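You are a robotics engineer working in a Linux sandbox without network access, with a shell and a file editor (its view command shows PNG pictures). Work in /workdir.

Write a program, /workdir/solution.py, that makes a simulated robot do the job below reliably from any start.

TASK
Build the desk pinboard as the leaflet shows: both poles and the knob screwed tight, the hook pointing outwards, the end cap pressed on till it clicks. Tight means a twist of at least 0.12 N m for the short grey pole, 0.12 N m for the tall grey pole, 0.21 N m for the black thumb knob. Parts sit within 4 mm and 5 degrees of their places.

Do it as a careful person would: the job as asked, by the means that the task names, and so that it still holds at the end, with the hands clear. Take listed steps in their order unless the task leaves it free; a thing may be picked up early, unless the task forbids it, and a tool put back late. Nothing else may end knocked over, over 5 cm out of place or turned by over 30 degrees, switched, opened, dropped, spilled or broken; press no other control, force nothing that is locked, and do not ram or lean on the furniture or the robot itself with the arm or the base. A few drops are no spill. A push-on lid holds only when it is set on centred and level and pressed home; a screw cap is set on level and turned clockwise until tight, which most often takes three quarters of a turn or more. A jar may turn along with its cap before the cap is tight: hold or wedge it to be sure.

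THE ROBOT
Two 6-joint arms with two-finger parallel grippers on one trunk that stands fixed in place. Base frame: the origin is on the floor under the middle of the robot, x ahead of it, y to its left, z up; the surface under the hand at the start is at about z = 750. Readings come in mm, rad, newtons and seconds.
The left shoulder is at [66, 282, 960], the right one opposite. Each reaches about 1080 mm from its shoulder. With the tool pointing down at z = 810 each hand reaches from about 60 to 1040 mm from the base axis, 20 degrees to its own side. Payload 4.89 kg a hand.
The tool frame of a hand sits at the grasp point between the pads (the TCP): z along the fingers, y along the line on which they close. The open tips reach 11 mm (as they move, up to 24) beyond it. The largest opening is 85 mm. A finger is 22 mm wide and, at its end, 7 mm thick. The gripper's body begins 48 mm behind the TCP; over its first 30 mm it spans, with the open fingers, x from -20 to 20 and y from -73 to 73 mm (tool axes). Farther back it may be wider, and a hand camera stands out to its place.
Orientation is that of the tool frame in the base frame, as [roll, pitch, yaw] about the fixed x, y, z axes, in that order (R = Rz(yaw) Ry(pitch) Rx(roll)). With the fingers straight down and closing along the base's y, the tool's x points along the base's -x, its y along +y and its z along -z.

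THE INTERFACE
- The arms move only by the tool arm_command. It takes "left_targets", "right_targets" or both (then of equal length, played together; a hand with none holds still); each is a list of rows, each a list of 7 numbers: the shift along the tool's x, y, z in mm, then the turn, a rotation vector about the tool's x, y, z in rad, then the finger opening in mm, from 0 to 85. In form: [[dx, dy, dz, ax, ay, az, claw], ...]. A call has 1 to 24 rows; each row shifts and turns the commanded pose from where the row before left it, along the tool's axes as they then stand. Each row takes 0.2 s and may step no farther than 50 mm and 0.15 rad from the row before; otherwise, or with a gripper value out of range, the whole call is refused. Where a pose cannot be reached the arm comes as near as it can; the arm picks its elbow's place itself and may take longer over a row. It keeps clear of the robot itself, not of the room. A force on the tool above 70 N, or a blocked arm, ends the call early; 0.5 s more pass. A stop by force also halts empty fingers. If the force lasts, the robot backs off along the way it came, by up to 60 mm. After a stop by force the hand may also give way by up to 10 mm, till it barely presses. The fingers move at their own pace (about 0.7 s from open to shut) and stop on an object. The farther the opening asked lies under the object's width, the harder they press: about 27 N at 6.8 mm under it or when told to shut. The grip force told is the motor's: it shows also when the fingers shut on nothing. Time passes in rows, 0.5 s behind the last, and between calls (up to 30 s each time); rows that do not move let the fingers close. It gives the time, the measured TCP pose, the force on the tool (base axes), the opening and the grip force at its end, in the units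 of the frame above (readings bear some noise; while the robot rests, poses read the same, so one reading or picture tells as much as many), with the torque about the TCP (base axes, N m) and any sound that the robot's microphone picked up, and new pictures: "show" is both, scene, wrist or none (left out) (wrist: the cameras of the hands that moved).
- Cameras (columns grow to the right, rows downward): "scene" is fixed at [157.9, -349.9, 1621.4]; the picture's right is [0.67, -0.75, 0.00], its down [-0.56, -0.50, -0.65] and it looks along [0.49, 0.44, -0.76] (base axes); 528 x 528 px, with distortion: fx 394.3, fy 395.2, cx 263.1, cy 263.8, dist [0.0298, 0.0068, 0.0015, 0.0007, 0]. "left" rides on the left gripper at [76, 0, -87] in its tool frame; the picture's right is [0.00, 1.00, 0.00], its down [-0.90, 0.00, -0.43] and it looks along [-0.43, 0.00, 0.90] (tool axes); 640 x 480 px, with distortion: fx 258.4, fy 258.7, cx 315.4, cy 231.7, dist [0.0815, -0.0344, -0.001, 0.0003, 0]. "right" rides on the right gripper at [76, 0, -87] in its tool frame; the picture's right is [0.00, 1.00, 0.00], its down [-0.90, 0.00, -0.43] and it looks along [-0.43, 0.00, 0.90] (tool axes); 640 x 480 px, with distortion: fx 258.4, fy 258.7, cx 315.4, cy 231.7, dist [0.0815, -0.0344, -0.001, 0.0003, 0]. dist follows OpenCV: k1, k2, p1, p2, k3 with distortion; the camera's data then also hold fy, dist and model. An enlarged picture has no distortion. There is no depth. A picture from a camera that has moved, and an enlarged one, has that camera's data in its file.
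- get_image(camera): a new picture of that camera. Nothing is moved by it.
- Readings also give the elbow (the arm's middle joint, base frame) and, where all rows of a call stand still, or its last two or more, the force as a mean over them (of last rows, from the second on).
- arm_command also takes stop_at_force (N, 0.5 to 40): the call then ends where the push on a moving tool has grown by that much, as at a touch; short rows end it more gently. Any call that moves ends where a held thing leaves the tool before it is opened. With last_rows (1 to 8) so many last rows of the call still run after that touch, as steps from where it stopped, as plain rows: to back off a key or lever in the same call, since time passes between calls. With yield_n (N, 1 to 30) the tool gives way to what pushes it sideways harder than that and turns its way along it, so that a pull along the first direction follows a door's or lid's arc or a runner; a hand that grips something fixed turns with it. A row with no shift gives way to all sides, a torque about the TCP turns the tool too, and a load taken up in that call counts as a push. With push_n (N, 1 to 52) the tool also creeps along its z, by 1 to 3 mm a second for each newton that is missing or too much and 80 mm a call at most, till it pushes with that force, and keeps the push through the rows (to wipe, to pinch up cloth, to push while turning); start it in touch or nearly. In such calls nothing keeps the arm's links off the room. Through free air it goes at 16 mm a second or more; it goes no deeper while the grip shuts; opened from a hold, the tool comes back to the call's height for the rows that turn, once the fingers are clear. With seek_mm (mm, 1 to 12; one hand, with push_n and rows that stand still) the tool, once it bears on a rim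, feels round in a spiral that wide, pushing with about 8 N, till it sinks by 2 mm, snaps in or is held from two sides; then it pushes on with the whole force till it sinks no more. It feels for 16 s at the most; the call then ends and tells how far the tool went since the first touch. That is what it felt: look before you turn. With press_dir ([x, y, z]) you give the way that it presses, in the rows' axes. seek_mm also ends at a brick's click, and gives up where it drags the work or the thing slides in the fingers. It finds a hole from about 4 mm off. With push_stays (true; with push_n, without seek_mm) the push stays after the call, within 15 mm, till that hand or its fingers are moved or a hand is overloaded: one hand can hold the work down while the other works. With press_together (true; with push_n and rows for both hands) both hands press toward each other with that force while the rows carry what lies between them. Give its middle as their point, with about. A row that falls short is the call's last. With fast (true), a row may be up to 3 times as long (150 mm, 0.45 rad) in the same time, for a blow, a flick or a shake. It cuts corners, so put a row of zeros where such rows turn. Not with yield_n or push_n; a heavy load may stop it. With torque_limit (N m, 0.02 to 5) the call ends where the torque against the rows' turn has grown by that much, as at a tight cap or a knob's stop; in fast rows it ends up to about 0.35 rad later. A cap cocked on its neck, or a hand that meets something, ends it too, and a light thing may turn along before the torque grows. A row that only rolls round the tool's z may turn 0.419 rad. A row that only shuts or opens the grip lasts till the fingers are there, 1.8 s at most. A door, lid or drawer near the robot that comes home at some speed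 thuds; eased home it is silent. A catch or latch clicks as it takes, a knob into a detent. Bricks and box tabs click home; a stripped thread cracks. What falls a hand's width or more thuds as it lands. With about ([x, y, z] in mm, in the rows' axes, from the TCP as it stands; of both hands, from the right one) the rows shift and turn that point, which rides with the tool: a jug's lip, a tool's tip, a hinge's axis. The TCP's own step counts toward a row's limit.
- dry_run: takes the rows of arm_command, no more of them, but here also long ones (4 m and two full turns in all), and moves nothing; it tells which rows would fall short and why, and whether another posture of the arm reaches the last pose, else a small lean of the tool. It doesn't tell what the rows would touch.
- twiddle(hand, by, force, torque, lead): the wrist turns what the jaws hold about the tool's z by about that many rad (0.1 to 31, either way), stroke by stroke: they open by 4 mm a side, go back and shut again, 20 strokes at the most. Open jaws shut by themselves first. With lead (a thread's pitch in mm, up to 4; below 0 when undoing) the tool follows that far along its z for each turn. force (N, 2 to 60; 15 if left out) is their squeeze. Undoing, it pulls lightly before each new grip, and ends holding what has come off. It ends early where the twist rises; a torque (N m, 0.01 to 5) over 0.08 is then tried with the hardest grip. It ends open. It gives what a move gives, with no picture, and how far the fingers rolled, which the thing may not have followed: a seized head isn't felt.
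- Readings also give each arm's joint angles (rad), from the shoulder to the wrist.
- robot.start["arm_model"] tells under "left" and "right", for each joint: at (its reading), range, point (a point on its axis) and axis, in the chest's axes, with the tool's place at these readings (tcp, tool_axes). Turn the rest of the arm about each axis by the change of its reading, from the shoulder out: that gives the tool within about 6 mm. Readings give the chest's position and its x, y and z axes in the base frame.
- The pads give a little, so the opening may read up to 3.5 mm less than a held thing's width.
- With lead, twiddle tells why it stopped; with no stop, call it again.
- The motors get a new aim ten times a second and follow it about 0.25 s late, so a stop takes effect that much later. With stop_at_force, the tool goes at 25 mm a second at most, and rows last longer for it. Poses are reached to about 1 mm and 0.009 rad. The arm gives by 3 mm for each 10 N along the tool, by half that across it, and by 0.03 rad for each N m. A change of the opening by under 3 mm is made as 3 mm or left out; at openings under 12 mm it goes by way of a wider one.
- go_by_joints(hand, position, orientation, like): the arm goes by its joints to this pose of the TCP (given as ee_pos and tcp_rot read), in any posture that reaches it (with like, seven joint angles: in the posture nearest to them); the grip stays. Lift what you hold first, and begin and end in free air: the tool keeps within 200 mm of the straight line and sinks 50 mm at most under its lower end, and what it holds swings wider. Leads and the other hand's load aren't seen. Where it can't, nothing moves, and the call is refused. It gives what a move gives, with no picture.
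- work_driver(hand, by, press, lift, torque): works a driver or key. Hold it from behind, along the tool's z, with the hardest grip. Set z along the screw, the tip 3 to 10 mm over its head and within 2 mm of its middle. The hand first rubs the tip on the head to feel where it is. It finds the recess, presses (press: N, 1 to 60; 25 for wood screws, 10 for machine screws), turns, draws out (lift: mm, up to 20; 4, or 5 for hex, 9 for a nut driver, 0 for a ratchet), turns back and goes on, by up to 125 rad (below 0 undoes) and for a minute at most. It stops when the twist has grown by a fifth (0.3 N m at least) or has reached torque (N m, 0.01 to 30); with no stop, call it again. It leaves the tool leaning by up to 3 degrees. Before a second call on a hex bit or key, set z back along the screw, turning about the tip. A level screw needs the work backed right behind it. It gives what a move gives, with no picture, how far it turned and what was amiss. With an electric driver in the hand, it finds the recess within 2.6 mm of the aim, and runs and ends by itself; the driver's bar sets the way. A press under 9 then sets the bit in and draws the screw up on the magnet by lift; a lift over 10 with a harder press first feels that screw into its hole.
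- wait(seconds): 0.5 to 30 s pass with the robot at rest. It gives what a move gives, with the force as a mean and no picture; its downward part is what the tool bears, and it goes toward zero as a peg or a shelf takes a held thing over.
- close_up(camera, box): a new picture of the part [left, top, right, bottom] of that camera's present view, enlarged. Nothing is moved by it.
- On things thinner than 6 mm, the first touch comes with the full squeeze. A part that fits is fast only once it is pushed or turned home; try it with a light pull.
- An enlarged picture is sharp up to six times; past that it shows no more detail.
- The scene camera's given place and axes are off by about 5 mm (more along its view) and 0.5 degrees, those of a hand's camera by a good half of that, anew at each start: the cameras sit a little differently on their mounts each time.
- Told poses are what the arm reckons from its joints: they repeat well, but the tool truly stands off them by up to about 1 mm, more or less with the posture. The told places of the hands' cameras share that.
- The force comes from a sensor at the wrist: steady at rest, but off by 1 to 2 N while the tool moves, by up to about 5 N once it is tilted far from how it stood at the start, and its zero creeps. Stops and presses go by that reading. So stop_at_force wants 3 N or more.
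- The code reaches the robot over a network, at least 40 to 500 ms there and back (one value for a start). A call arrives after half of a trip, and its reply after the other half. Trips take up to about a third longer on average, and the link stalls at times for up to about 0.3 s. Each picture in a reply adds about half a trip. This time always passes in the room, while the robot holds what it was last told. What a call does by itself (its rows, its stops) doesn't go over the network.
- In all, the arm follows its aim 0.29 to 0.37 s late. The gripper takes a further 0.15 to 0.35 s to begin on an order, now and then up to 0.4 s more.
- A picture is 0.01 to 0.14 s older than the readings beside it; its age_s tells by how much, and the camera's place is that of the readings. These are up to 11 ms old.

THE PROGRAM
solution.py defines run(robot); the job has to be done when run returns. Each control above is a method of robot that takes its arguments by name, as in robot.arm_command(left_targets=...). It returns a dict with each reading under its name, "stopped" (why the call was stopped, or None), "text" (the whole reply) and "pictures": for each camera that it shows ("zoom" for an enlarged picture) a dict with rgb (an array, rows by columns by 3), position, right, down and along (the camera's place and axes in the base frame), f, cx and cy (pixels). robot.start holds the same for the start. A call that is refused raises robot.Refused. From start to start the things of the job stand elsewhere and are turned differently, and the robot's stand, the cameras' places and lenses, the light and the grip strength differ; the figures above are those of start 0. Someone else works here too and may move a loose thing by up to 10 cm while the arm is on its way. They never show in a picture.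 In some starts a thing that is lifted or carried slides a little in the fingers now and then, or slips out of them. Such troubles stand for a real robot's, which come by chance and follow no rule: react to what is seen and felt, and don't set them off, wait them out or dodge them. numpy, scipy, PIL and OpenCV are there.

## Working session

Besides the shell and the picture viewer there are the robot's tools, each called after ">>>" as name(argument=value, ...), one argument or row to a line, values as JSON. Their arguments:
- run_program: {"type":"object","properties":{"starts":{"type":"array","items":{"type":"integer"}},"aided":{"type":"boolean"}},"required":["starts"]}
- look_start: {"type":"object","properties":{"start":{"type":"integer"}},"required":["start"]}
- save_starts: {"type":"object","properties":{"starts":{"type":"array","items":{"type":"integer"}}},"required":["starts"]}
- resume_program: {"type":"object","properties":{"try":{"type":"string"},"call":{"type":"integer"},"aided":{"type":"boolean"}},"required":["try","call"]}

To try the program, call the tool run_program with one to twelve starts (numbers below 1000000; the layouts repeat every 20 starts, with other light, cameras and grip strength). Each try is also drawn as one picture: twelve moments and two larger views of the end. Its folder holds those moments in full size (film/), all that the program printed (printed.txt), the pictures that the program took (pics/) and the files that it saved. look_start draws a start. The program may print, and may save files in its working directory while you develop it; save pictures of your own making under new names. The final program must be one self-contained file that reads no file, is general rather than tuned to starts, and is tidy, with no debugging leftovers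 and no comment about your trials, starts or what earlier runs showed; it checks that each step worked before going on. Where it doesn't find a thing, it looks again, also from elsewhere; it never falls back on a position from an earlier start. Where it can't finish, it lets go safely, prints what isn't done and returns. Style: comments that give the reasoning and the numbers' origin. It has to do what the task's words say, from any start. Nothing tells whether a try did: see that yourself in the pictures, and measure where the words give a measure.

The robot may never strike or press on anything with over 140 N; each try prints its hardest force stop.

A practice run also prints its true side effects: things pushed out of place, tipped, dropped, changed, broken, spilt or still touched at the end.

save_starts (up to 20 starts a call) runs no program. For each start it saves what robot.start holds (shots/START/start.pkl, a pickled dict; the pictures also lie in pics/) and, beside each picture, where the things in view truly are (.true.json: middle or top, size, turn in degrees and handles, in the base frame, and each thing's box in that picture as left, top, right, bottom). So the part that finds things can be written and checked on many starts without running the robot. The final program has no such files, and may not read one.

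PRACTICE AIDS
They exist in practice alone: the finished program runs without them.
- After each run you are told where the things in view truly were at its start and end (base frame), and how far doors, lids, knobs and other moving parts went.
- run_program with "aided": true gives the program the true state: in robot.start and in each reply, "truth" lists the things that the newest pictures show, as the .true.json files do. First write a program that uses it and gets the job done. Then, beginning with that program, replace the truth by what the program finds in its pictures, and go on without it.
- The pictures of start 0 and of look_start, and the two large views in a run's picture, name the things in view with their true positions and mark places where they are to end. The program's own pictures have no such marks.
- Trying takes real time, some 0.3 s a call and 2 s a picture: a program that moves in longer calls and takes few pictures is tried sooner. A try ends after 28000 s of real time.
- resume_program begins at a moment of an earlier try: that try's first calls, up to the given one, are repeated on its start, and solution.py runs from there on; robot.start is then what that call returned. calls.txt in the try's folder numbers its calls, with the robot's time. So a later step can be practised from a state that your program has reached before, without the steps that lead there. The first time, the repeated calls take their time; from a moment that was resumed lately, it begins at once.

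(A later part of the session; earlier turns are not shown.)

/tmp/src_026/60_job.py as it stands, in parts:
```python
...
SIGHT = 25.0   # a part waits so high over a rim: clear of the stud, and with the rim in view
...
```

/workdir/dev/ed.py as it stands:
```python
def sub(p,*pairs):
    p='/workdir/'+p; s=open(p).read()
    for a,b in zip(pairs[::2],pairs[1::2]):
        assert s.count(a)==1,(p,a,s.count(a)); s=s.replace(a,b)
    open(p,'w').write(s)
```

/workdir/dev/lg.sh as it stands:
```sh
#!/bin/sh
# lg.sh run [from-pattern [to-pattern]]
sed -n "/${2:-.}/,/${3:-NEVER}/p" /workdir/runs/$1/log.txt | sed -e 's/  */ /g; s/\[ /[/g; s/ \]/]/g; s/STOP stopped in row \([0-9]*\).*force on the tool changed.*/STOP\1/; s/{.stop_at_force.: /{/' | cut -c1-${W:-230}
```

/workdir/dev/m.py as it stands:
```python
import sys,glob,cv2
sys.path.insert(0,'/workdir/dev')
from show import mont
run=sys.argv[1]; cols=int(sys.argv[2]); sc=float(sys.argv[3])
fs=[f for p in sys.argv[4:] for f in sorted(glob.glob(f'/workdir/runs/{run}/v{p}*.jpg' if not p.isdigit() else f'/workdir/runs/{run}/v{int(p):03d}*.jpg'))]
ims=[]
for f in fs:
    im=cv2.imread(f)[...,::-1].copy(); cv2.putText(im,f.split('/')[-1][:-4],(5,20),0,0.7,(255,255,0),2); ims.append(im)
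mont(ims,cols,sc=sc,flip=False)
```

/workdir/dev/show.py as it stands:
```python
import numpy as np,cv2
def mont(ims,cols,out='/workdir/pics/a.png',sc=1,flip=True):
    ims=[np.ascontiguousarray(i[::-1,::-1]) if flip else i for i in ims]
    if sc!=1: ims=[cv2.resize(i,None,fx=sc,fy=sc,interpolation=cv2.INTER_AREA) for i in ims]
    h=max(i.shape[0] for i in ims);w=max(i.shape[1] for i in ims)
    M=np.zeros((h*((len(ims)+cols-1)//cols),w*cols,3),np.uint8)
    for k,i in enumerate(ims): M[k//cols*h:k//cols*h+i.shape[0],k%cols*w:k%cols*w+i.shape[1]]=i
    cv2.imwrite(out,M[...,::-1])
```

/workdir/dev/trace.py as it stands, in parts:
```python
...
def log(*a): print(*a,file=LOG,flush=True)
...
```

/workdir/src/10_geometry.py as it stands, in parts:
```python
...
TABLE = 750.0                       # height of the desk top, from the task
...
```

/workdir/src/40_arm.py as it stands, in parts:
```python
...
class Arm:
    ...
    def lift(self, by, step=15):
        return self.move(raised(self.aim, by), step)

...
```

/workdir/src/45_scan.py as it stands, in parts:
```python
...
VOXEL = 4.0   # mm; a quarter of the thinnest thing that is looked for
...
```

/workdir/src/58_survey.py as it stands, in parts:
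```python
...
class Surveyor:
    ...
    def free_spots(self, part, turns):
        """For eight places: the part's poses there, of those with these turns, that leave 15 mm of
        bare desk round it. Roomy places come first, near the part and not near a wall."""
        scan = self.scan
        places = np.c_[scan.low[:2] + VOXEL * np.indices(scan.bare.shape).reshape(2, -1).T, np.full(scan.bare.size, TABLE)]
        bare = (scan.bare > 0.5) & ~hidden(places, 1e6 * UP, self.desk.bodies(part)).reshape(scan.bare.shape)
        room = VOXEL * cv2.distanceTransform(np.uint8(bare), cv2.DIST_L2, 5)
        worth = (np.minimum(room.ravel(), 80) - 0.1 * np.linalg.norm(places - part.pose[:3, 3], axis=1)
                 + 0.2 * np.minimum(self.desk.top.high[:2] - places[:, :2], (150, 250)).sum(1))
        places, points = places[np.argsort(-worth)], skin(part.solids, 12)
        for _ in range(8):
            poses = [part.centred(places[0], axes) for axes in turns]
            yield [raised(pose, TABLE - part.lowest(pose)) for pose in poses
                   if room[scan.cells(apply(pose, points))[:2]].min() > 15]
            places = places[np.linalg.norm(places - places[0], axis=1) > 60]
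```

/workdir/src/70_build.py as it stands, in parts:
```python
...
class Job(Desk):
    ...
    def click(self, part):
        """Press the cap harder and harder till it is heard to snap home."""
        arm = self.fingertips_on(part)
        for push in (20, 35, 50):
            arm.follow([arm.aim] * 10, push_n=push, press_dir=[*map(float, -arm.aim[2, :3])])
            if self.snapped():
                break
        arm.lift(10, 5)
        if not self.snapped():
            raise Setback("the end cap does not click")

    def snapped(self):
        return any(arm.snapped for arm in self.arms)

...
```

View /workdir/runs/037_start96/film.png

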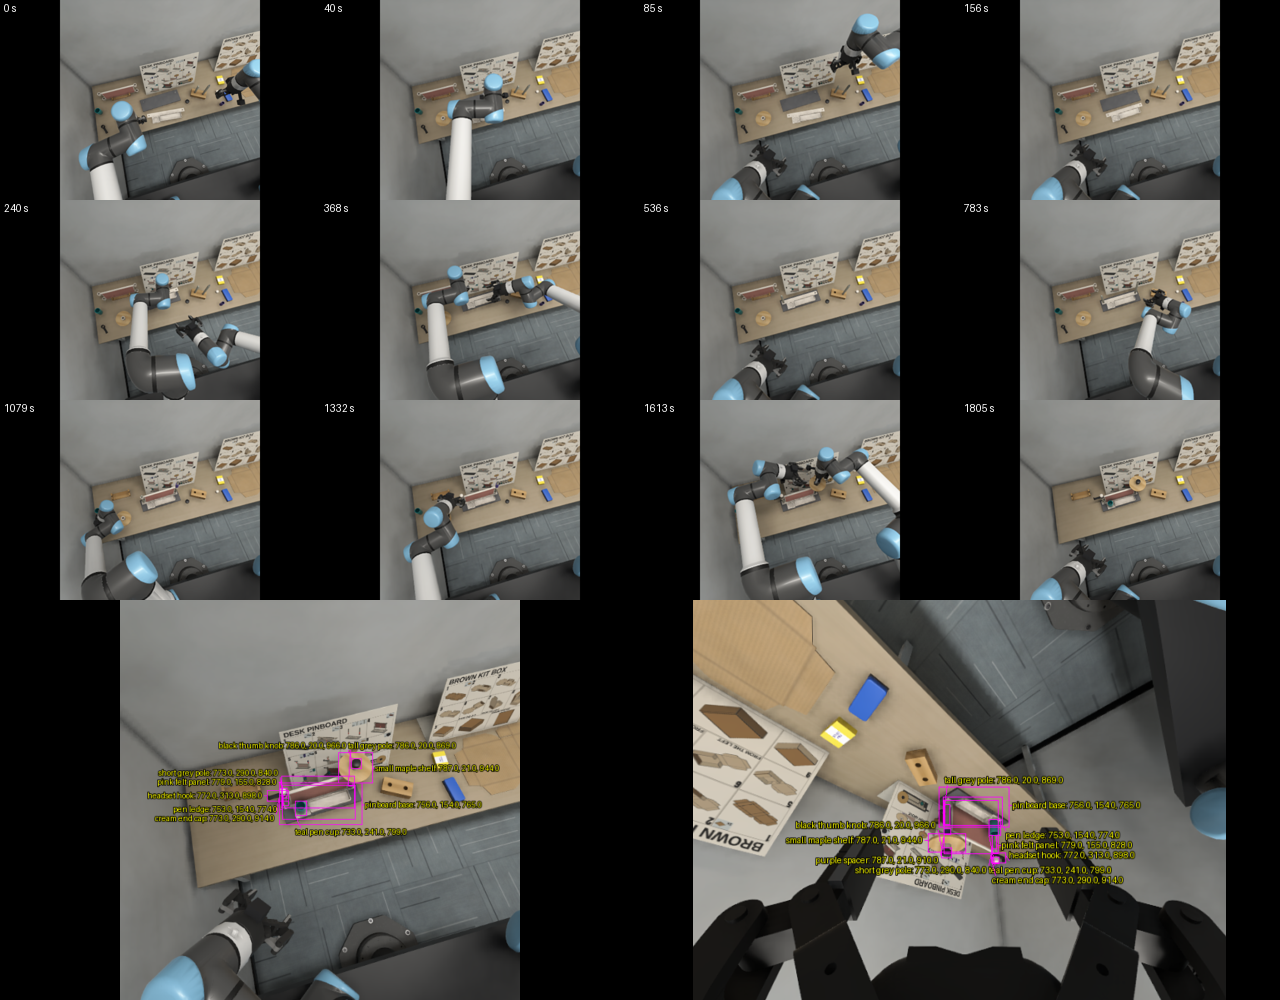

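```bash
cd /workdir && W=200 sh dev/lg.sh 037_start96 '===== end cap' '===== shelf' | grep -v _board; for r in runs/037*; do echo $r $(grep -c 'SIGHT' $r/log.txt) $(grep 'INSPECT' $r/log.txt | sed -e 's/  */ /g; s/\[ /[/g; s/ \]/]/g; s/INSPECT//' | tr '\n' ';' ); done; for r in runs/037*; do grep -h 'RINGS' $r/log.txt | sed -e 's/  */ /g; s/\[ /[/g; s/ \]/]/g' | tr '\n' ';' | cut -c1-600; echo; done
```

```text
===== end cap t1238
 choose end cap: left w24 grip [-4. 0. 29.] lean 20 roll 0.31 at [708. -322. 750.] (3.8s)
 fit v225 endcap_loose_part sup 0.80 n192 shift [1.8 1.2 1.] r[0. 0. -0.]
 [shut] t1255 p[708.4 -317.9 780.3] F[-0.5 -1.1 0.5] T[0.16 -0.05 0.04] w24.0 
 lookouts right [-342. -197. 223.] [0. -228. 132.] (0.6s)
 guesses 0.72/65/z-1 0.72/65/z-1 0.26/-49/z-31
 fit v230 endcap_sight_part sup 0.72 n201 shift [0.7 -0.8 0.8] r[0. 0.6 -0.]
 SIGHT end cap [0.2 -0.8 32.3] r[-0.4 0.4 90.1]
 w [-0.66 -0.52 31.28] F[-0.6 -1.2 0.9] T[0.13 -0.09 0.07]
 w [-0.36 -0.43 8.68] F[-0.6 -1.4 1.1] T[0.17 -0.07 0.08]
 w [-0.55 -0.42 6.38] F[-0.7 -1.3 0.9] T[0.16 -0.07 0.08]
 w [-0.44 -0.13 5.08] F[-0.3 -1.6 0.7] T[0.11 -0.1 0.06]
 [shut] t1308 p[401.6 369. 1201.7] F[-0.6 -1. 0.7] T[0.17 -0.08 0.06] w0.0 
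 [left n20 {6} miss18.7] t1316 p[772.5 290.8 949.7] F[-0.2 -0.8 2.2] T[0.1 -0.02 0.01] w0.0 STOP13
 [left n10 {'push_n': 20, 'press_dir': [-0.004999979166692707, 0.0015926330083668473, 0.9999862317694344]} miss1.3] t1319 p[772.2 290.3 948.4] F[-3.4 -0.6 20.5] T[0.16 0.05 0.] w0.0 ['heard: snap']
FULLTEXT it fell short
 [left n3 {} miss9.9] t1320 p[772. 290.3 948.5] F[0.1 -0.7 1.4] T[0.09 0. 0.01] w0.0 
 lookouts left [-165. 95. 184.] [0. -228. 132.] (1.0s)
 fit v238 endcap_sight_part sup 0.89 n388 shift [0. 0.1 0.3] r[-0. -0.4 0.]
 INSPECT end cap [-0.1 0. 0.3] r[0.4 -0. 0.]
===== shelf t1347
runs/037_start106 16 ledge [0. 0.3 0.1] r[0.2 -0.1 0.4]; short pole [-0.5 -0.2 0.2] r[-0.5 0.1 0.]; tall pole [0.1 -0.1 2.3] r[0.2 -0.4 -0.]; panel [-0.6 -0.5 0.1] r[-0.2 -0.1 -0.1]; spacer [-0.4 -0.1 0.5] r[0.4 -0.5 -0.]; hook [0.8 0.2 1.7] r[1.2 -6.5 -0.4]; end cap [-0.3 -0. 0.1] r[0.6 0.3 0.]; shelf [-0.5 -0.3 0.5] r[-0.1 0.1 -0.]; knob [-0.2 0.2 -0.] r[0.4 0.3 -0.]; cup [0.5 0.6 -0.] r[-0.2 0. 0.]; hook [-0.1 0.4 1.1] r[0.5 -3.4 -1.2];
runs/037_start111 15 ledge [-0.4 0.2 0.5] r[-0.1 -0.1 0.4]; short pole [-0.7 0.2 -0.1] r[-0.5 -0.2 0.]; tall pole [-0.5 0.6 1.2] r[0. -0.1 -0.]; panel [0.6 -0.2 0.3] r[-0.4 0. 0.]; spacer [0.2 -0.2 0.1] r[-0.2 0.3 -0.]; hook [0.1 0.3 1.3] r[1.5 -4.1 -1.7]; end cap [-0. -0.7 0.3] r[-0.4 0.4 0.]; shelf [0.1 -0.9 0.6] r[-0.1 0.1 -0.]; knob [0.2 1.2 0.6] r[-0.1 0.5 0.]; cup [0.6 -0.4 -0.1] r[-0.1 0. 0.]; hook [1.2 0.4 1.8] r[4. -3.6 -0.3];
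runs/037_start112 14 ledge [0.1 0.7 -0.] r[0.1 -0.1 0.1]; short pole [-0.1 -0.1 0.5] r[0.1 -0. -0.]; tall pole [0.2 -0.4 0.7] r[-0. 0.1 0.]; panel [0.1 -0.2 0.1] r[0.1 0. 0.]; spacer [0.3 0.1 0.2] r[0.5 -0.3 0.]; hook [0.8 0.3 1.6] r[0.8 -6.4 1.]; end cap [-0.1 0.2 -0.1] r[0.3 1.2 0.]; shelf [0. -0.6 0.9] r[-0.1 -0.1 0.]; knob [-0.4 -0.1 0.] r[-0.1 0.2 0.]; cup [0.1 0.2 0.2] r[0.2 0. 0.]; hook [0.1 0. 1.2] r[0.1 -2.3 1.7];
runs/037_start96 17 ledge [0.2 -0.8 -0.1] r[-0.2 -0. -0.2]; short pole [-0.1 -0.2 0.1] r[-0.5 0.2 0.]; tall pole [-0.2 0.6 -0.1] r[-1. -0.5 0.]; panel [0.1 -0.3 0.1] r[0.1 -0.1 -0.2]; spacer [0.1 0.2 -0.3] r[0.1 -0.1 -0.]; hook [0.9 0. 1.7] r[0.1 -6.7 0.3]; end cap [-0.1 0. 0.3] r[0.4 -0. 0.]; shelf [-0.7 0.6 0.5] r[-0. 0.1 -0.]; knob [0.5 0.1 -0.3] r[0.6 -0.1 -0.]; cup [0. -0.8 0.2] r[0. -0.2 -0.]; hook [0.7 -0.1 1.2] r[0.3 -2.9 -0.4];
runs/037_start98 14 ledge [-0.6 0.9 -0.] r[0.1 -0.1 0.2]; short pole [-0.2 -0.1 0.5] r[-0.1 0.1 0.]; tall pole [0.5 -0.3 0.5] r[0.1 0.2 -0.]; panel [0.2 -1.1 0.1] r[-0.2 -0. -0.1]; spacer [-0. 0.6 -0.1] r[0.1 -0.3 -0.]; hook [0.4 0.1 1.3] r[-0.2 -5.4 0.1]; end cap [-0.5 0.6 -0.8] r[-0.8 0.5 -0.]; shelf [0.4 0.8 0.9] r[-0.1 -0.1 0.]; knob [-0.2 -0.5 0.] r[-0. 0.2 -0.]; cup [-0.1 0.1 0.4] r[-0. 0.1 0.]; hook [0.5 0.3 1.1] r[-0.7 -2.2 0.5];
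runs/037_start99 11 ledge [0.1 0.7 0.] r[0. 0. -0.1]; short pole [0. -1.7 0.8] r[0.1 0.1 -0.]; tall pole [0. -0.1 0.4] r[0.2 -0.1 0.]; panel [0.8 0.9 -0.4] r[0. -0.1 -0.1]; spacer [0.1 -0.1 -0.2] r[0. -0.3 0.]; hook [0.1 0.1 1.2] r[-0.3 -4.3 0.6]; end cap [-0. 0.1 -0.2] r[-0.2 -0.2 0.]; shelf [0.3 0. 0.4] r[-0. -0.1 0.]; knob [0.2 0.1 0.] r[0.3 -0.3 0.]; cup [-0.8 0.4 0.3] r[-0. 0. -0.]; hook [-0. 0.3 1.4] r[0.5 -2.8 0.4];
 RINGS h175 shift[0. 0.] [-0.47 0.33 0.38] [-0.46 0.39 -0.92] 0.90 w11.8; RINGS h149 shift[0. 0.] [-0.14 0.12 0.4] [-0.14 0.7 -0.2] 0.89 w11.8; RINGS h132 shift[0. 0.] [-0.13 0.09 1.75] [-0.13 0.5 1.31] 0.88 w11.8; RINGS h72 shift[0. 0.] [-0.07 0.14 -1.1] [-0.07 0.32 -0.43] 0.89 w11.8; RINGS h38 shift[0. 0.] [-0.07 -0.31 -0.42] [-0.06 -1.71 -1.09] 0.90 w11.8;

 RINGS h174 shift[0. 0.] [0.04 0.11 -2.16] [0.05 0.41 -0.37] 0.81 w12.7; RINGS h149 shift[0. 0.] [0.24 0.03 -2.04] [0.25 0.33 -0.08] 0.80 w12.7; RINGS h132 shift[0. 0.] [0.17 0.06 -2.34] [0.18 -0.2 -0.05] 0.75 w12.7; RINGS h72 shift[0. 0.] [-0.2 -0.2 -2.16] [-0.19 -0.07 0.71] 0.83 w13.3; RINGS h38 shift[0. 0.] [-0.26 0.04 -2.64] [-0.25 0.82 -0.67] 0.78 w13.3;

 RINGS h174 shift[0. 0.] [-0.16 0.89 -1.3] [-0.14 3.73 -0.09] 0.82 w12.4; RINGS h149 shift[0. 0.] [0.18 0.07 -2.47] [0.19 2.29 -1.1] 0.81 w12.4; RINGS h149 shift[0. -1.26] [0.15 0.09 -2.64] [0.15 0.94 -1.6] 0.82 w12.4; RINGS h132 shift[0. -1.26] [0.08 -0.09 0.83] [0.08 0.04 1.75] 0.81 w12.4; RINGS h72 shift[0. -1.26] [0.03 0.1 -1.77] [0.03 0.76 0.1] 0.81 w12.4; RINGS h38 shift[0. -1.26] [0.14 0.03 -1.21] [0.14 0.82 -0.57] 0.81 w12.4;

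 RINGS h175 shift[0. 0.] [-0.13 0.35 1.03] [-0.13 1.97 0.45] 0.82 w12.0; RINGS h149 shift[0. 0.] [-0.08 -0.08 1.62] [-0.06 2.53 0.76] 0.82 w12.0; RINGS h149 shift[0. -1.39] [0.02 -0.09 0.48] [0.02 -0.44 0.15] 0.82 w12.0; RINGS h132 shift[0. -1.39] [0. -0.1 4.11] [0. -0.19 3.48] 0.81 w12.0; RINGS h73 shift[0. -1.39] [-0.18 0.15 0.64] [-0.18 0.1 2.18] 0.82 w12.0; RINGS h38 shift[0. -1.39] [-0.06 -0.43 0.] [-0.05 -2.01 -1.03] 0.84 w12.0;

 RINGS h175 shift[0. 0.] [-0.01 0.37 -2.18] [-0. 1.54 -1.45] 0.86 w12.0; RINGS h149 shift[0. 0.] [0.17 0.1 -2.72] [0.17 1.51 -2.31] 0.83 w12.0; RINGS h149 shift[0. -0.83] [0.21 -0.08 -0.97] [0.21 0.04 -0.52] 0.83 w12.0; RINGS h132 shift[0. -0.83] [0.09 -0.09 0.95] [0.09 -0. -0.03] 0.85 w12.0; RINGS h72 shift[0. -0.83] [0.11 0.13 -2.27] [0.12 0.75 -1.64] 0.85 w12.4; RINGS h38 shift[0. -0.83] [0.07 0.09 -1.39] [0.07 0.69 -1.19] 0.79 w12.4;

 RINGS h175 shift[0. 0.] [-0.09 0.13 -1.73] [-0.08 0.09 1.06] 0.86 w12.4; RINGS h149 shift[0. 0.] [-0.02 0.22 -1.08] [-0.02 -0.33 1.] 0.84 w12.4; RINGS h132 shift[0. 0.] [-0.24 0.16 1.83] [-0.24 -0.22 2.11] 0.88 w12.4; RINGS h72 shift[0. 0.] [0. 0.03 -0.6] [0.01 0.24 0.96] 0.81 w12.4; RINGS h38 shift[0. 0.] [0.18 -0.09 0.01] [0.18 0.39 0.92] 0.82 w12.4;
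```

```bash
cd /workdir; grep -h "push_n" runs/0[23]*/log.txt | sed -E "s/.*'push_n': ([0-9]+).*miss([0-9.]+)\].*F\[ *([-0-9. ]+)\].*w[0-9.]+ *(.*)/\1 miss\2 F\3 \4/" | awk '{print $1, $NF}' | sort | uniq -c; grep -h -A1 "push_n': 35" runs/0[23]*/log.txt | cut -c1-200 | sed -e 's/  */ /g' | head
```

```text
      1 20 19.3
      2 20 19.7
      2 20 19.8
      1 20 20.
      1 20 20.6
      1 20 20.7
      1 20 20.8
      1 20 21.1
      1 20 21.5
     19 20 snap']
      1 35 34.8
     11 35 snap']
      1 50 50.2
      1 50 50.5
      1 50 51.8
 [right n10 {'push_n': 35, 'press_dir': [-0.01399954267114851, 0.012591086751969724, 0.9998227229561262]} miss1.1] t869 p[646.6 -61.4 947.7] F[-6.6 -2.7 35.4] T[-0.1 0.06 -0.02] w0.0 ['heard: s
 [right n10 {'push_n': 50, 'press_dir': [-0.011999712002073594, 0.012591414143033724, 0.9998487201580779]} miss0.2] t872 p[646.7 -61.3 947.6] F[-9.3 -4.1 51.8] T[-0.18 0.19 -0.03] w0.0 
--
 [right n10 {'push_n': 35, 'press_dir': [-0.020998456534033812, -0.010590119950068944, 0.9997234188427473]} miss1.3] t931 p[672.3 208.5 946.9] F[-1.3 -1.7 34.7] T[-0.08 0.16 0.01] w0.0 ['heard:
 [right n10 {'push_n': 50, 'press_dir': [-0.015999317342071412, -0.010591099695293598, 0.9998159082810354]} miss0.1] t934 p[672.2 208.5 946.8] F[-2. -2.4 50.5] T[-0.15 0.27 0. ] w0.0 
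--
 [right n10 {'push_n': 35, 'press_dir': [0.09087445682576008, 0.012540218245046201, 0.9957833981458969]} miss0.2] t1012 p[678.1 178.7 948.5] F[-3.9 -4.4 34.8] T[-0.33 0.38 0.06] w0.0 
 [right n10 {'push_n': 50, 'press_dir': [0.09485716863455732, 0.013530946184575936, 0.9953989306072141]} miss0.1] t1016 p[678.1 178.7 948.4] F[-5.9 -6.4 50.2] T[-0.39 0.49 0.06] w0.0 
--
 [right n10 {'push_n': 35, 'press_dir': [0.004999979166692707, -0.003592600953326275, 0.9999810465337443]} miss1.1] t1153 p[650.5 -79.8 947.6] F[-6.4 -3. 35.1] T[-0.2 0.23 0.01] w0.0 ['heard:
```

```bash
cd /workdir && for r in runs/03[5-7]*; do grep -h -A3 "push_n': 35" $r/log.txt | cut -c1-200 | sed -e "s/  */ /g; s/'press_dir.*}//" | grep -v lookouts | grep -v ' fit' ; done | head -24; grep -l "push_n': 50" runs/0[23]*/log.txt
```

```text
 [left n10 {'push_n': 35,  miss1.0] t1568 p[775.1 194.6 947.8] F[-6.1 1. 34.1] T[ 0.13 0.11 -0.02] w0.0 ['heard:
 [left n3 {} miss9.8] t1570 p[775. 194.5 948. ] F[-2.5 0.2 15.4] T[ 0.07 0.01 -0.01] w0.0 
 [left n4 {'stop_at_force': 20} miss8.8] t1571 p[774.9 194.2 954.2] F[ 0.1 -0.3 -0.7] T[ 0.04 0.03 -0.04] w0.0 
 [left n10 {'push_n': 35,  miss1.2] t1340 p[685.6 145.2 946.5] F[-6.8 2.8 34.4] T[ 0.01 0.2 -0.03] w0.0 ['heard: 
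 [left n3 {} miss9.9] t1341 p[685.6 145.2 946.6] F[-2.7 2.1 16. ] T[-0.13 0.08 -0.02] w0.0 
 [left n4 {'stop_at_force': 20} miss7.4] t1343 p[685.6 145.1 954.2] F[-0.4 0.6 -1.1] T[-0.08 -0.06 -0.05] w0.0 
 [left n4 {'stop_at_force': 20} miss8.1] t1345 p[685.6 145.2 968.5] F[-0.3 0.6 -0.7] T[-0.1 -0.03 -0.03] w0.0 
 [left n10 {'push_n': 35,  miss1.2] t1346 p[711.6 143.6 947.7] F[-5.4 1.8 36.8] T[ 0.1 0.29 -0.02] w0.0 ['heard:
 [left n3 {} miss9.9] t1347 p[712. 143.6 947.8] F[ 0.9 -0.8 16.2] T[ 0.04 0.12 -0.02] w0.0 
 [left n4 {'stop_at_force': 20} miss7.8] t1349 p[711.1 144.1 955.1] F[ 0.6 -0.1 0. ] T[-0.01 0.1 -0.03] w0.0 
 [left n4 {'stop_at_force': 20} miss8.1] t1351 p[711.4 144. 969.7] F[ 0.6 -0.2 -0.1] T[ 0.01 0.09 -0.02] w0.0 
 [left n10 {'push_n': 35,  miss1.0] t1362 p[747. 164.7 947.9] F[-2.5 0.2 34.6] T[0.06 0.28 0. ] w0.0 ['heard: sn
FULLTEXT it fell short
 [left n3 {} miss9.9] t1364 p[746.9 164.6 948. ] F[ 0.4 -1.1 17.9] T[0.02 0.19 0. ] w0.0 
 [left n4 {'stop_at_force': 20} miss8.8] t1366 p[746.7 165. 954.2] F[ 0.5 -0.6 0.1] T[ 0.09 0.07 -0.04] w0.0 
 [left n10 {'push_n': 35,  miss1.1] t1289 p[622.4 284.2 947.8] F[-6.6 -1.4 35.3] T[-0.07 0.33 -0.05] w0.0 ['heard:
FULLTEXT it fell short
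 [left n3 {} miss9.8] t1290 p[622.4 284.2 948. ] F[-3.2 -1.9 13.1] T[-0.11 0.04 -0.02] w0.0 
 [left n4 {'stop_at_force': 20} miss5.0] t1292 p[622.6 285.1 958.1] F[0. 0.1 1.4] T[-0.02 0.01 -0.04] w0.0 
runs/026_start10/log.txt
runs/026_start5/log.txt
runs/026_start9/log.txt
```

```bash
cd /workdir && PYTHONPATH=dev python - <<'EOF'
from ed import sub
sub('src/70_build.py','''        arm.lift(10, 5)
        if not self.snapped():''','''        arm.lift(5 + 0.55 * push, 5)   # the push has taken the robot's aim 0.5 mm deeper for each newton
        arm.aim = arm.pose
        if not self.snapped():''')
sub('src/58_survey.py','''        places = np.c_[scan.low[:2] + VOXEL * np.indices(scan.bare.shape).reshape(2, -1).T, np.full(scan.bare.size, TABLE)]
''','''        cells = np.indices(scan.bare.shape).reshape(2, -1).T
        places = np.c_[scan.low[:2] + VOXEL * cells, np.full(len(cells), TABLE)]
''')
EOF
./build.sh dev/trace.py
cat > dev/sum.sh <<'EOF'
#!/bin/sh
# sum.sh RUNPREFIX : the gist of each log
for r in /workdir/runs/$1*; do echo "--- $(basename $r) sights $(grep -c SIGHT $r/log.txt) $(grep FINISH $r/log.txt)"; W=${W:-150} sh /workdir/dev/lg.sh $(basename $r) | grep -E 'PRINT Set|PRINT Giv|MADE|STAND|relocate|DROP|SLIDE|fell short|Traceback' ; done
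EOF
```

```text
(no output)
```

>>> run_program(
  starts=[120,121,122,123,124,125],
)

```text
start 120: the program ran to its end; ended at 1819 s after 635 calls; force stops 0; side effects: none; picture: runs/038_start120/film.png
truly, at the start (base frame, mm): pinboard base middle [666.0, -25.0, 765.0], turned -89.0 degrees; pen ledge middle [519.0, 93.0, 760.0], turned -87.0 degrees; pink felt panel middle [776.0, 353.0, 816.0], turned -89.0 degrees; headset hook middle [889.0, 271.0, 761.0], turned 86.0 degrees; purple spacer middle [492.0, -196.0, 772.0], turned 110.0 degrees; small maple shelf middle [565.0, 354.0, 761.0], turned -70.0 degrees; teal pen cup middle [641.0, 504.0, 781.0], turned -143.0 degrees; short grey pole middle [654.0, -265.0, 828.0], turned -85.0 degrees; tall grey pole middle [660.0, -328.0, 857.0], turned -85.0 degrees; cream end cap middle [561.0, -156.0, 760.0], turned -77.0 degrees; black thumb knob middle [505.0, -131.0, 760.0], turned 168.0 degrees; pole block middle [657.0, -297.0, 768.0], turned -85.0 degrees; board wiper middle [560.0, -485.0, 760.0], turned 4.0 degrees; pinboard leaflet middle [817.0, -101.0, 895.0], turned -92.0 degrees; yellow card pack middle [700.0, -485.0, 760.0], turned -6.0 degrees; panel rest middle [776.0, 353.0, 764.0], turned -89.0 degrees
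truly, at the end (base frame, mm): pinboard base middle [666.0, -25.0, 765.0], turned -89.0 degrees; pen ledge middle [664.0, -25.0, 774.0], turned -89.0 degrees; pink felt panel middle [690.0, -25.0, 828.0], turned 91.0 degrees; headset hook middle [687.0, 134.0, 898.0], turned -90.0 degrees; purple spacer middle [692.0, -159.0, 910.0], turned 118.0 degrees; small maple shelf middle [692.0, -159.0, 944.0], turned -123.0 degrees; teal pen cup middle [648.0, 63.0, 799.0], turned 138.0 degrees; short grey pole middle [687.0, 111.0, 840.0], turned -16.0 degrees; tall grey pole middle [692.0, -159.0, 869.0], turned -65.0 degrees; cream end cap middle [687.0, 111.0, 914.0], turned -72.0 degrees; black thumb knob middle [692.0, -159.0, 966.0], turned 146.0 degrees
truly, parts that move: brown kit box lid flap turns from 90 (shut) to 0 (open) degrees: 0 at the start, 0 to 0 on the way, 0 at the end
The pinboard is built.

start 121: the program ran to its end; ended at 1876 s after 693 calls; force stops 0; side effects: none; picture: runs/038_start121/film.png
truly, at the start (base frame, mm): pinboard base middle [550.0, 164.0, 765.0], turned -92.0 degrees; pen ledge middle [433.0, 171.0, 760.0], turned -89.0 degrees; pink felt panel middle [557.0, 499.0, 816.0], turned -95.0 degrees; headset hook middle [453.0, 614.0, 761.0], turned 72.0 degrees; purple spacer middle [644.0, 120.0, 772.0], turned 165.0 degrees; small maple shelf middle [406.0, 452.0, 761.0], turned -50.0 degrees; teal pen cup middle [722.0, 462.0, 781.0], turned -172.0 degrees; short grey pole middle [517.0, -201.0, 828.0], turned -70.0 degrees; tall grey pole middle [539.0, -261.0, 857.0], turned -70.0 degrees; cream end cap middle [562.0, -44.0, 760.0], turned 51.0 degrees; black thumb knob middle [547.0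, -110.0, 760.0], turned 5.0 degrees; panel rest middle [557.0, 499.0, 764.0], turned -95.0 degrees; pinboard leaflet middle [759.0, 40.0, 895.0], turned -90.0 degrees; pole block middle [528.0, -231.0, 768.0], turned -70.0 degrees
truly, at the end (base frame, mm): pinboard base middle [550.0, 163.0, 765.0], turned -92.0 degrees; pen ledge middle [547.0, 163.0, 774.0], turned -92.0 degrees; pink felt panel middle [573.0, 163.0, 828.0], turned 88.0 degrees; headset hook middle [577.0, 321.0, 898.0], turned -89.0 degrees; purple spacer middle [569.0, 28.0, 910.0], turned 148.0 degrees; small maple shelf middle [570.0, 28.0, 944.0], turned -98.0 degrees; teal pen cup middle [536.0, 252.0, 799.0], turned 176.0 degrees; short grey pole middle [577.0, 298.0, 840.0], turned -32.0 degrees; tall grey pole middle [569.0, 28.0, 869.0], turned -57.0 degrees; cream end cap middle [577.0, 298.0, 914.0], turned 111.0 degrees; black thumb knob middle [569.0, 28.0, 966.0], turned -6.0 degrees; board wiper middle [460.0, -385.0, 760.0], turned 4.0 degrees
truly, parts that move: brown kit box lid flap turns from 90 (shut) to 0 (open) degrees: 0 at the start, 0 to 0 on the way, 0 at the end; brown kit box lid turns from 90 (shut) to 0 (open) degrees: 0 at the start, 0 to 0 on the way, 0 at the end
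Setback: the knob is no longer where it was
The pinboard is built.

start 122: the program ran to its end; ended at 1625 s after 615 calls; force stops 0; side effects: none; picture: runs/038_start122/film.png
truly, at the start (base frame, mm): pinboard base middle [570.0, 43.0, 765.0], turned -90.0 degrees; pen ledge middle [408.0, 71.0, 760.0], turned -90.0 degrees; pink felt panel middle [699.0, 357.0, 816.0], turned -93.0 degrees; headset hook middle [611.0, 403.0, 761.0], turned -129.0 degrees; purple spacer middle [721.0, -380.0, 772.0], turned -80.0 degrees; small maple shelf middle [453.0, 311.0, 761.0], turned 16.0 degrees; teal pen cup middle [588.0, 490.0, 781.0], turned -78.0 degrees; short grey pole middle [558.0, -287.0, 828.0], turned -97.0 degrees; tall grey pole middle [550.0, -351.0, 857.0], turned -97.0 degrees; cream end cap middle [574.0, -160.0, 760.0], turned -55.0 degrees; black thumb knob middle [489.0, -167.0, 760.0], turned 169.0 degrees; panel rest middle [699.0, 357.0, 764.0], turned -93.0 degrees; pinboard leaflet middle [739.0, -115.0, 895.0], turned -90.0 degrees; pole block middle [554.0, -319.0, 768.0], turned -97.0 degrees
truly, at the end (base frame, mm): pinboard base middle [571.0, 43.0, 765.0], turned -90.0 degrees; pen ledge middle [569.0, 43.0, 774.0], turned -90.0 degrees; pink felt panel middle [594.0, 43.0, 828.0], turned 90.0 degrees; headset hook middle [594.0, 202.0, 898.0], turned -90.0 degrees; small maple shelf middle [594.0, -91.0, 944.0], turned -17.0 degrees; teal pen cup middle [554.0, 131.0, 799.0], turned -160.0 degrees; short grey pole middle [593.0, 178.0, 840.0], turned -93.0 degrees; tall grey pole middle [594.0, -92.0, 869.0], turned -85.0 degrees; cream end cap middle [593.0, 178.0, 914.0], turned -8.0 degrees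; black thumb knob middle [594.0, -92.0, 966.0], turned 156.0 degrees
truly, parts that move: brown kit box lid flap turns from 90 (shut) to 0 (open) degrees: 0 at the start, 0 to 0 on the way, 0 at the end
The pinboard is built.

start 123: the program ran to its end; ended at 1732 s after 633 calls; force stops 0; side effects: none; picture: runs/038_start123/film.png
truly, at the start (base frame, mm): pinboard base middle [689.0, -26.0, 765.0], turned -80.0 degrees; pen ledge middle [530.0, -54.0, 760.0], turned -84.0 degrees; pink felt panel middle [748.0, 347.0, 816.0], turned -100.0 degrees; headset hook middle [549.0, 497.0, 761.0], turned -86.0 degrees; purple spacer middle [548.0, -284.0, 772.0], turned -7.0 degrees; small maple shelf middle [573.0, 361.0, 761.0], turned 63.0 degrees; teal pen cup middle [872.0, 237.0, 781.0], turned 176.0 degrees; short grey pole middle [685.0, -263.0, 828.0], turned -90.0 degrees; tall grey pole middle [685.0, -327.0, 857.0], turned -90.0 degrees; cream end cap middle [577.0, -332.0, 760.0], turned -85.0 degrees; black thumb knob middle [756.0, -368.0, 760.0], turned 64.0 degrees; pole block middle [685.0, -295.0, 768.0], turned -90.0 degrees; yellow card pack middle [700.0, -485.0, 760.0], turned -6.0 degrees; board wiper middle [560.0, -485.0, 760.0], turned 4.0 degrees; brown kit box lid flap middle [640.0, -582.0, 751.0], turned to 0.0 degrees (shut 90.0, open 0.0); kit box leaflet middle [860.0, -680.0, 895.0], turned -90.0 degrees
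truly, at the end (base frame, mm): pinboard base middle [690.0, -27.0, 765.0], turned -80.0 degrees; pen ledge middle [686.0, -27.0, 774.0], turned -80.0 degrees; pink felt panel middle [711.0, -23.0, 828.0], turned 100.0 degrees; headset hook middle [684.0, 133.0, 898.0], turned -78.0 degrees; purple spacer middle [736.0, -156.0, 910.0], turned -4.0 degrees; small maple shelf middle [736.0, -156.0, 944.0], turned 15.0 degrees; teal pen cup middle [657.0, 57.0, 799.0], turned -176.0 degrees; short grey pole middle [689.0, 110.0, 840.0], turned -112.0 degrees; tall grey pole middle [735.0, -156.0, 869.0], turned -85.0 degrees; cream end cap middle [689.0, 110.0, 914.0], turned -50.0 degrees; black thumb knob middle [735.0, -156.0, 966.0], turned 62.0 degrees
truly, parts that move: brown kit box lid flap turns from 90 (shut) to 0 (open) degrees: 0 at the start, 0 to 0 on the way, 0 at the end; brown kit box left lid wing turns from 90 (shut) to 0 (open) degrees: 0 at the start, 0 to 0 on the way, 0 at the end; brown kit box right lid wing turns from 90 (shut) to 0 (open) degrees: 0 at the start, 0 to 0 on the way, 0 at the end
The pinboard is built.

start 124: the program ran to its end; ended at 1560 s after 559 calls; force stops 0; side effects: none; picture: runs/038_start124/film.png
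truly, at the start (base frame, mm): pinboard base middle [766.0, 142.0, 765.0], turned -87.0 degrees; pen ledge middle [623.0, 181.0, 760.0], turned 96.0 degrees; pink felt panel middle [932.0, 429.0, 816.0], turned -96.0 degrees; headset hook middle [668.0, 553.0, 761.0], turned 7.0 degrees; purple spacer middle [636.0, -39.0, 772.0], turned -50.0 degrees; small maple shelf middle [671.0, 423.0, 761.0], turned -81.0 degrees; teal pen cup middle [787.0, 543.0, 781.0], turned 108.0 degrees; short grey pole middle [789.0, -104.0, 828.0], turned -75.0 degrees; tall grey pole middle [806.0, -166.0, 857.0], turned -75.0 degrees; cream end cap middle [708.0, -155.0, 760.0], turned 85.0 degrees; black thumb knob middle [727.0, -274.0, 760.0], turned 68.0 degrees; pole block middle [798.0, -135.0, 768.0], turned -75.0 degrees; board wiper middle [660.0, -385.0, 760.0], turned 4.0 degrees; pinboard leaflet middle [947.0, 42.0, 895.0], turned -94.0 degrees; yellow card pack middle [800.0, -385.0, 760.0], turned -6.0 degrees; brown kit box lid flap middle [740.0, -482.0, 751.0], turned to 0.0 degrees (shut 90.0, open 0.0)
truly, at the end (base frame, mm): pinboard base middle [767.0, 142.0, 765.0], turned -87.0 degrees; pen ledge middle [763.0, 141.0, 774.0], turned -87.0 degrees; pink felt panel middle [790.0, 143.0, 828.0], turned 93.0 degrees; headset hook middle [781.0, 301.0, 898.0], turned -87.0 degrees; purple spacer middle [797.0, 8.0, 910.0], turned -38.0 degrees; small maple shelf middle [671.0, 423.0, 761.0], turned -81.0 degrees; teal pen cup middle [787.0, 543.0, 781.0], turned 108.0 degrees; short grey pole middle [782.0, 278.0, 840.0], turned -43.0 degrees; tall grey pole middle [797.0, 8.0, 869.0], turned -81.0 degrees; cream end cap middle [753.0, -134.0, 762.0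], turned 104.0 degrees; black thumb knob middle [727.0, -274.0, 760.0], turned 68.0 degrees
truly, parts that move: brown kit box lid flap turns from 90 (shut) to 0 (open) degrees: 0 at the start, 0 to 0 on the way, 0 at the end; brown kit box lid turns from 90 (shut) to 0 (open) degrees: 0 at the start, 0 to 0 on the way, 0 at the end
Setback: the end cap has slipped out of its grip
Setback: the end cap cannot be stood up
Setback: the end cap cannot be stood up
Setback: the end cap cannot be stood up
Setback: the end cap cannot be stood up
Setback: the end cap cannot be stood up
Giving up, as it failed six times. Not done: end cap, shelf, knob, cup

start 125: the program ran to its end; ended at 1624 s after 657 calls; force stops 0; side effects: none; picture: runs/038_start125/film.png
truly, at the start (base frame, mm): pinboard base middle [648.0, 74.0, 765.0], turned -90.0 degrees; pen ledge middle [529.0, 60.0, 760.0], turned -87.0 degrees; pink felt panel middle [828.0, 332.0, 816.0], turned -95.0 degrees; headset hook middle [690.0, 345.0, 761.0], turned -104.0 degrees; purple spacer middle [737.0, -130.0, 772.0], turned 174.0 degrees; small maple shelf middle [537.0, 348.0, 761.0], turned -10.0 degrees; teal pen cup middle [550.0, 510.0, 781.0], turned 102.0 degrees; short grey pole middle [679.0, -260.0, 828.0], turned -77.0 degrees; tall grey pole middle [693.0, -323.0, 857.0], turned -77.0 degrees; cream end cap middle [550.0, -348.0, 760.0], turned -154.0 degrees; black thumb knob middle [570.0, -160.0, 760.0], turned -142.0 degrees; pole block middle [686.0, -291.0, 768.0], turned -77.0 degrees; pinboard leaflet middle [845.0, -133.0, 895.0], turned -91.0 degrees; board wiper middle [560.0, -485.0, 760.0], turned 4.0 degrees; yellow card pack middle [700.0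, -485.0, 760.0], turned -6.0 degrees
truly, at the end (base frame, mm): pinboard base middle [649.0, 74.0, 765.0], turned -90.0 degrees; pen ledge middle [646.0, 74.0, 774.0], turned -90.0 degrees; pink felt panel middle [672.0, 75.0, 828.0], turned 90.0 degrees; headset hook middle [671.0, 233.0, 898.0], turned -90.0 degrees; purple spacer middle [673.0, -61.0, 910.0], turned -180.0 degrees; small maple shelf middle [673.0, -61.0, 944.0], turned -53.0 degrees; teal pen cup middle [631.0, 161.0, 799.0], turned 24.0 degrees; short grey pole middle [671.0, 209.0, 840.0], turned -17.0 degrees; tall grey pole middle [672.0, -61.0, 869.0], turned -71.0 degrees; cream end cap middle [671.0, 209.0, 914.0], turned -124.0 degrees; black thumb knob middle [672.0, -61.0, 966.0], turned -158.0 degrees
truly, parts that move: brown kit box lid turns from 90 (shut) to 0 (open) degrees: 0 at the start, 0 to 0 on the way, 0 at the end; brown kit box lid flap turns from 90 (shut) to 0 (open) degrees: 0 at the start, 0 to 0 on the way, 0 at the end; brown kit box left lid wing turns from 90 (shut) to 0 (open) degrees: 0 at the start, 0 to 0 on the way, 0 at the end
The pinboard is built.
```

```bash
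cd /workdir; sh dev/sum.sh 038; W=200 sh dev/lg.sh 038_start124 '===== end cap' | head -24; ls runs/038_start124 | grep -E 'make_out|stand' | head -8
```

```text
--- 038_start120 sights 15 FINISH t1811 cpu256
FULLTEXT it fell short
--- 038_start121 sights 16 FINISH t1866 cpu287
FULLTEXT it fell short
PRINT Setback: the knob is no longer where it was
 MADE knob lead [598. -151. 760.] t0 -> [597. -151. 761.] t0 sup 0.82 ev 128 rival 6 mouth sunk False (2s)
--- 038_start122 sights 14 FINISH t1616 cpu270
FULLTEXT it fell short
--- 038_start123 sights 15 FINISH t1722 cpu275
FULLTEXT it fell short
--- 038_start124 sights 8 FINISH t1490 cpu458
PRINT Setback: the end cap has slipped out of its grip
 MADE end cap lead [753. -135. 760.] t0 -> [753. -134. 762.] t98 sup 0.70 ev 57 rival 34 mouth [0.0, -0.27] sunk False (2s)
STAND UP end cap stand174
relocate end cap 18 False 3s
relocate end cap 54 False 35s
PRINT Setback: the end cap cannot be stood up
 MADE end cap lead [752. -135. 762.] t98 -> [753. -134. 762.] t97 sup 0.73 ev 60 rival 37 mouth [0.0, -0.28] sunk False (2s)
STAND UP end cap stand185
relocate end cap 18 False 4s
relocate end cap 54 False 37s
PRINT Setback: the end cap cannot be stood up
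 MADE end cap lead [752. -135. 762.] t97 -> [753. -134. 762.] t98 sup 0.71 ev 58 rival 34 mouth [0.0, -0.28] sunk False (3s)
STAND UP end cap stand196
relocate end cap 18 False 4s
relocate end cap 54 False 38s
PRINT Setback: the end cap cannot be stood up
 MADE end cap lead [752. -135. 762.] t98 -> [753. -134. 762.] t98 sup 0.70 ev 55 rival 39 mouth [0.0, -0.28] sunk False (2s)
STAND UP end cap stand207
relocate end cap 18 False 4s
relocate end cap 54 False 36s
PRINT Setback: the end cap cannot be stood up
 MADE end cap lead [752. -135. 762.] t98 -> [753. -134. 761.] t99 sup 0.69 ev 54 rival 28 mouth [0.0, -0.26] sunk False (2s)
STAND UP end cap stand218
relocate end cap 18 False 4s
relocate end cap 54 False 35s
PRINT Setback: the end cap cannot be stood up
PRINT Giving up, as it failed six times. Not done: end cap, shelf, knob, cup
--- 038_start125 sights 17 FINISH t1618 cpu275
FULLTEXT it fell short
===== end cap t1103
 choose end cap: left w24 grip [0. 0. 27.] lean 0 roll 0.02 at [708. -155. 750.] (3.0s)
 fit v163 endcap_loose_part sup 0.86 n191 shift [-0.1 0.6 0.3] r[0. 0. 0.]
 [shut] t1119 p[708.2 -154.9 778.3] F[-0.3 0.1 0.3] T[-0.01 -0.04 0.01] w24.1 
FULLTEXT stopped in row 7 (left hand): the held thing left the tool; the commanded pose is now the measured one
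 [left n26 {} miss426.1] t1124 p[709.8 -142.6 965.9] F[-0.6 -0.3 0.] T[0.05 -0.08 0.] w0.0 rel [415.2 -94.1 33.9] r[0.1 -0.2 54.] STOP stopped in row 7 (left hand): the held thing left the tool; the c
PRINT Setback: the end cap has slipped out of its grip
 w [415.16 -94.16 33.47] F[-0.5 0. -0.1] T[0. -0.07 0.]
SURVEY v164 5s missing: ['end cap'] 
 lookouts right [-114. -198. 132.] [-161. 161. 132.] (0.6s)
 fit v173 endcap_make_out_part sup 0.70 n187 shift [-0. 0. 0.] r[-0.5 0.2 0.]
 MADE end cap lead [753. -135. 760.] t0 -> [753. -134. 762.] t98 sup 0.70 ev 57 rival 34 mouth [0.0, -0.27] sunk False (2s)
EXAMINED end cap True [762.5 -134.5 763.] r[-133.8 6.5 117.] astray True
===== end cap t1180
STAND UP end cap stand174
relocate end cap 18 False 3s
relocate end cap 54 False 35s
PRINT Setback: the end cap cannot be stood up
SURVEY v175 6s missing: ['end cap'] 
 lookouts right [-114. -198. 132.] [-161. 161. 132.] (0.7s)
 fit v184 endcap_make_out_part sup 0.73 n184 shift [0. -0. -0.] r[0.2 0.1 0.]
 MADE end cap lead [752. -135. 762.] t98 -> [753. -134. 762.] t97 sup 0.73 ev 60 rival 37 mouth [0.0, -0.28] sunk False (2s)
EXAMINED end cap True [762.6 -134.5 762.9] r[-133.2 4.2 116.9] astray True
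===== end cap t1266
f173_endcap_make_out_part.pkl
f184_endcap_make_out_part.pkl
f195_endcap_make_out_part.pkl
f206_endcap_make_out_part.pkl
f217_endcap_make_out_part.pkl
stand174.pkl
stand185.pkl
stand196.pkl
```

```bash
cd /workdir && python dev/m.py 038_start124 2 0.8 173 174; W=200 sh dev/lg.sh 038_start125 '===== end cap' '===== shelf' | grep -E 'left n|right n|FULL'
```

```text
 [right n19 {} miss4.6] t1144 p[396.4 -367.4 1201.2] F[0. 0.7 -0.4] T[-0.03 -0.04 -0.02] w35.5 
 [left n20 {6} miss15.7] t1158 p[672.8 209.5 948.5] F[0.4 -0.2 1.1] T[0.01 0.08 0.02] w0.0 STOP14
 [left n10 {'push_n': 20, 'press_dir': [2.6469779601696886e-23, 0.0005926535550994539, 0.9999998243808663]} miss1.3] t1160 p[672.8 209.3 947.3] F[-4.1 1.1 19.6] T[0. 0.11 0.01] w0.0 ['heard: snap']
FULLTEXT it fell short
 [left n5 {} miss9.6] t1162 p[672.6 209.7 953.7] F[0. -0.1 -1.] T[0. 0. -0.01] w0.0 
```

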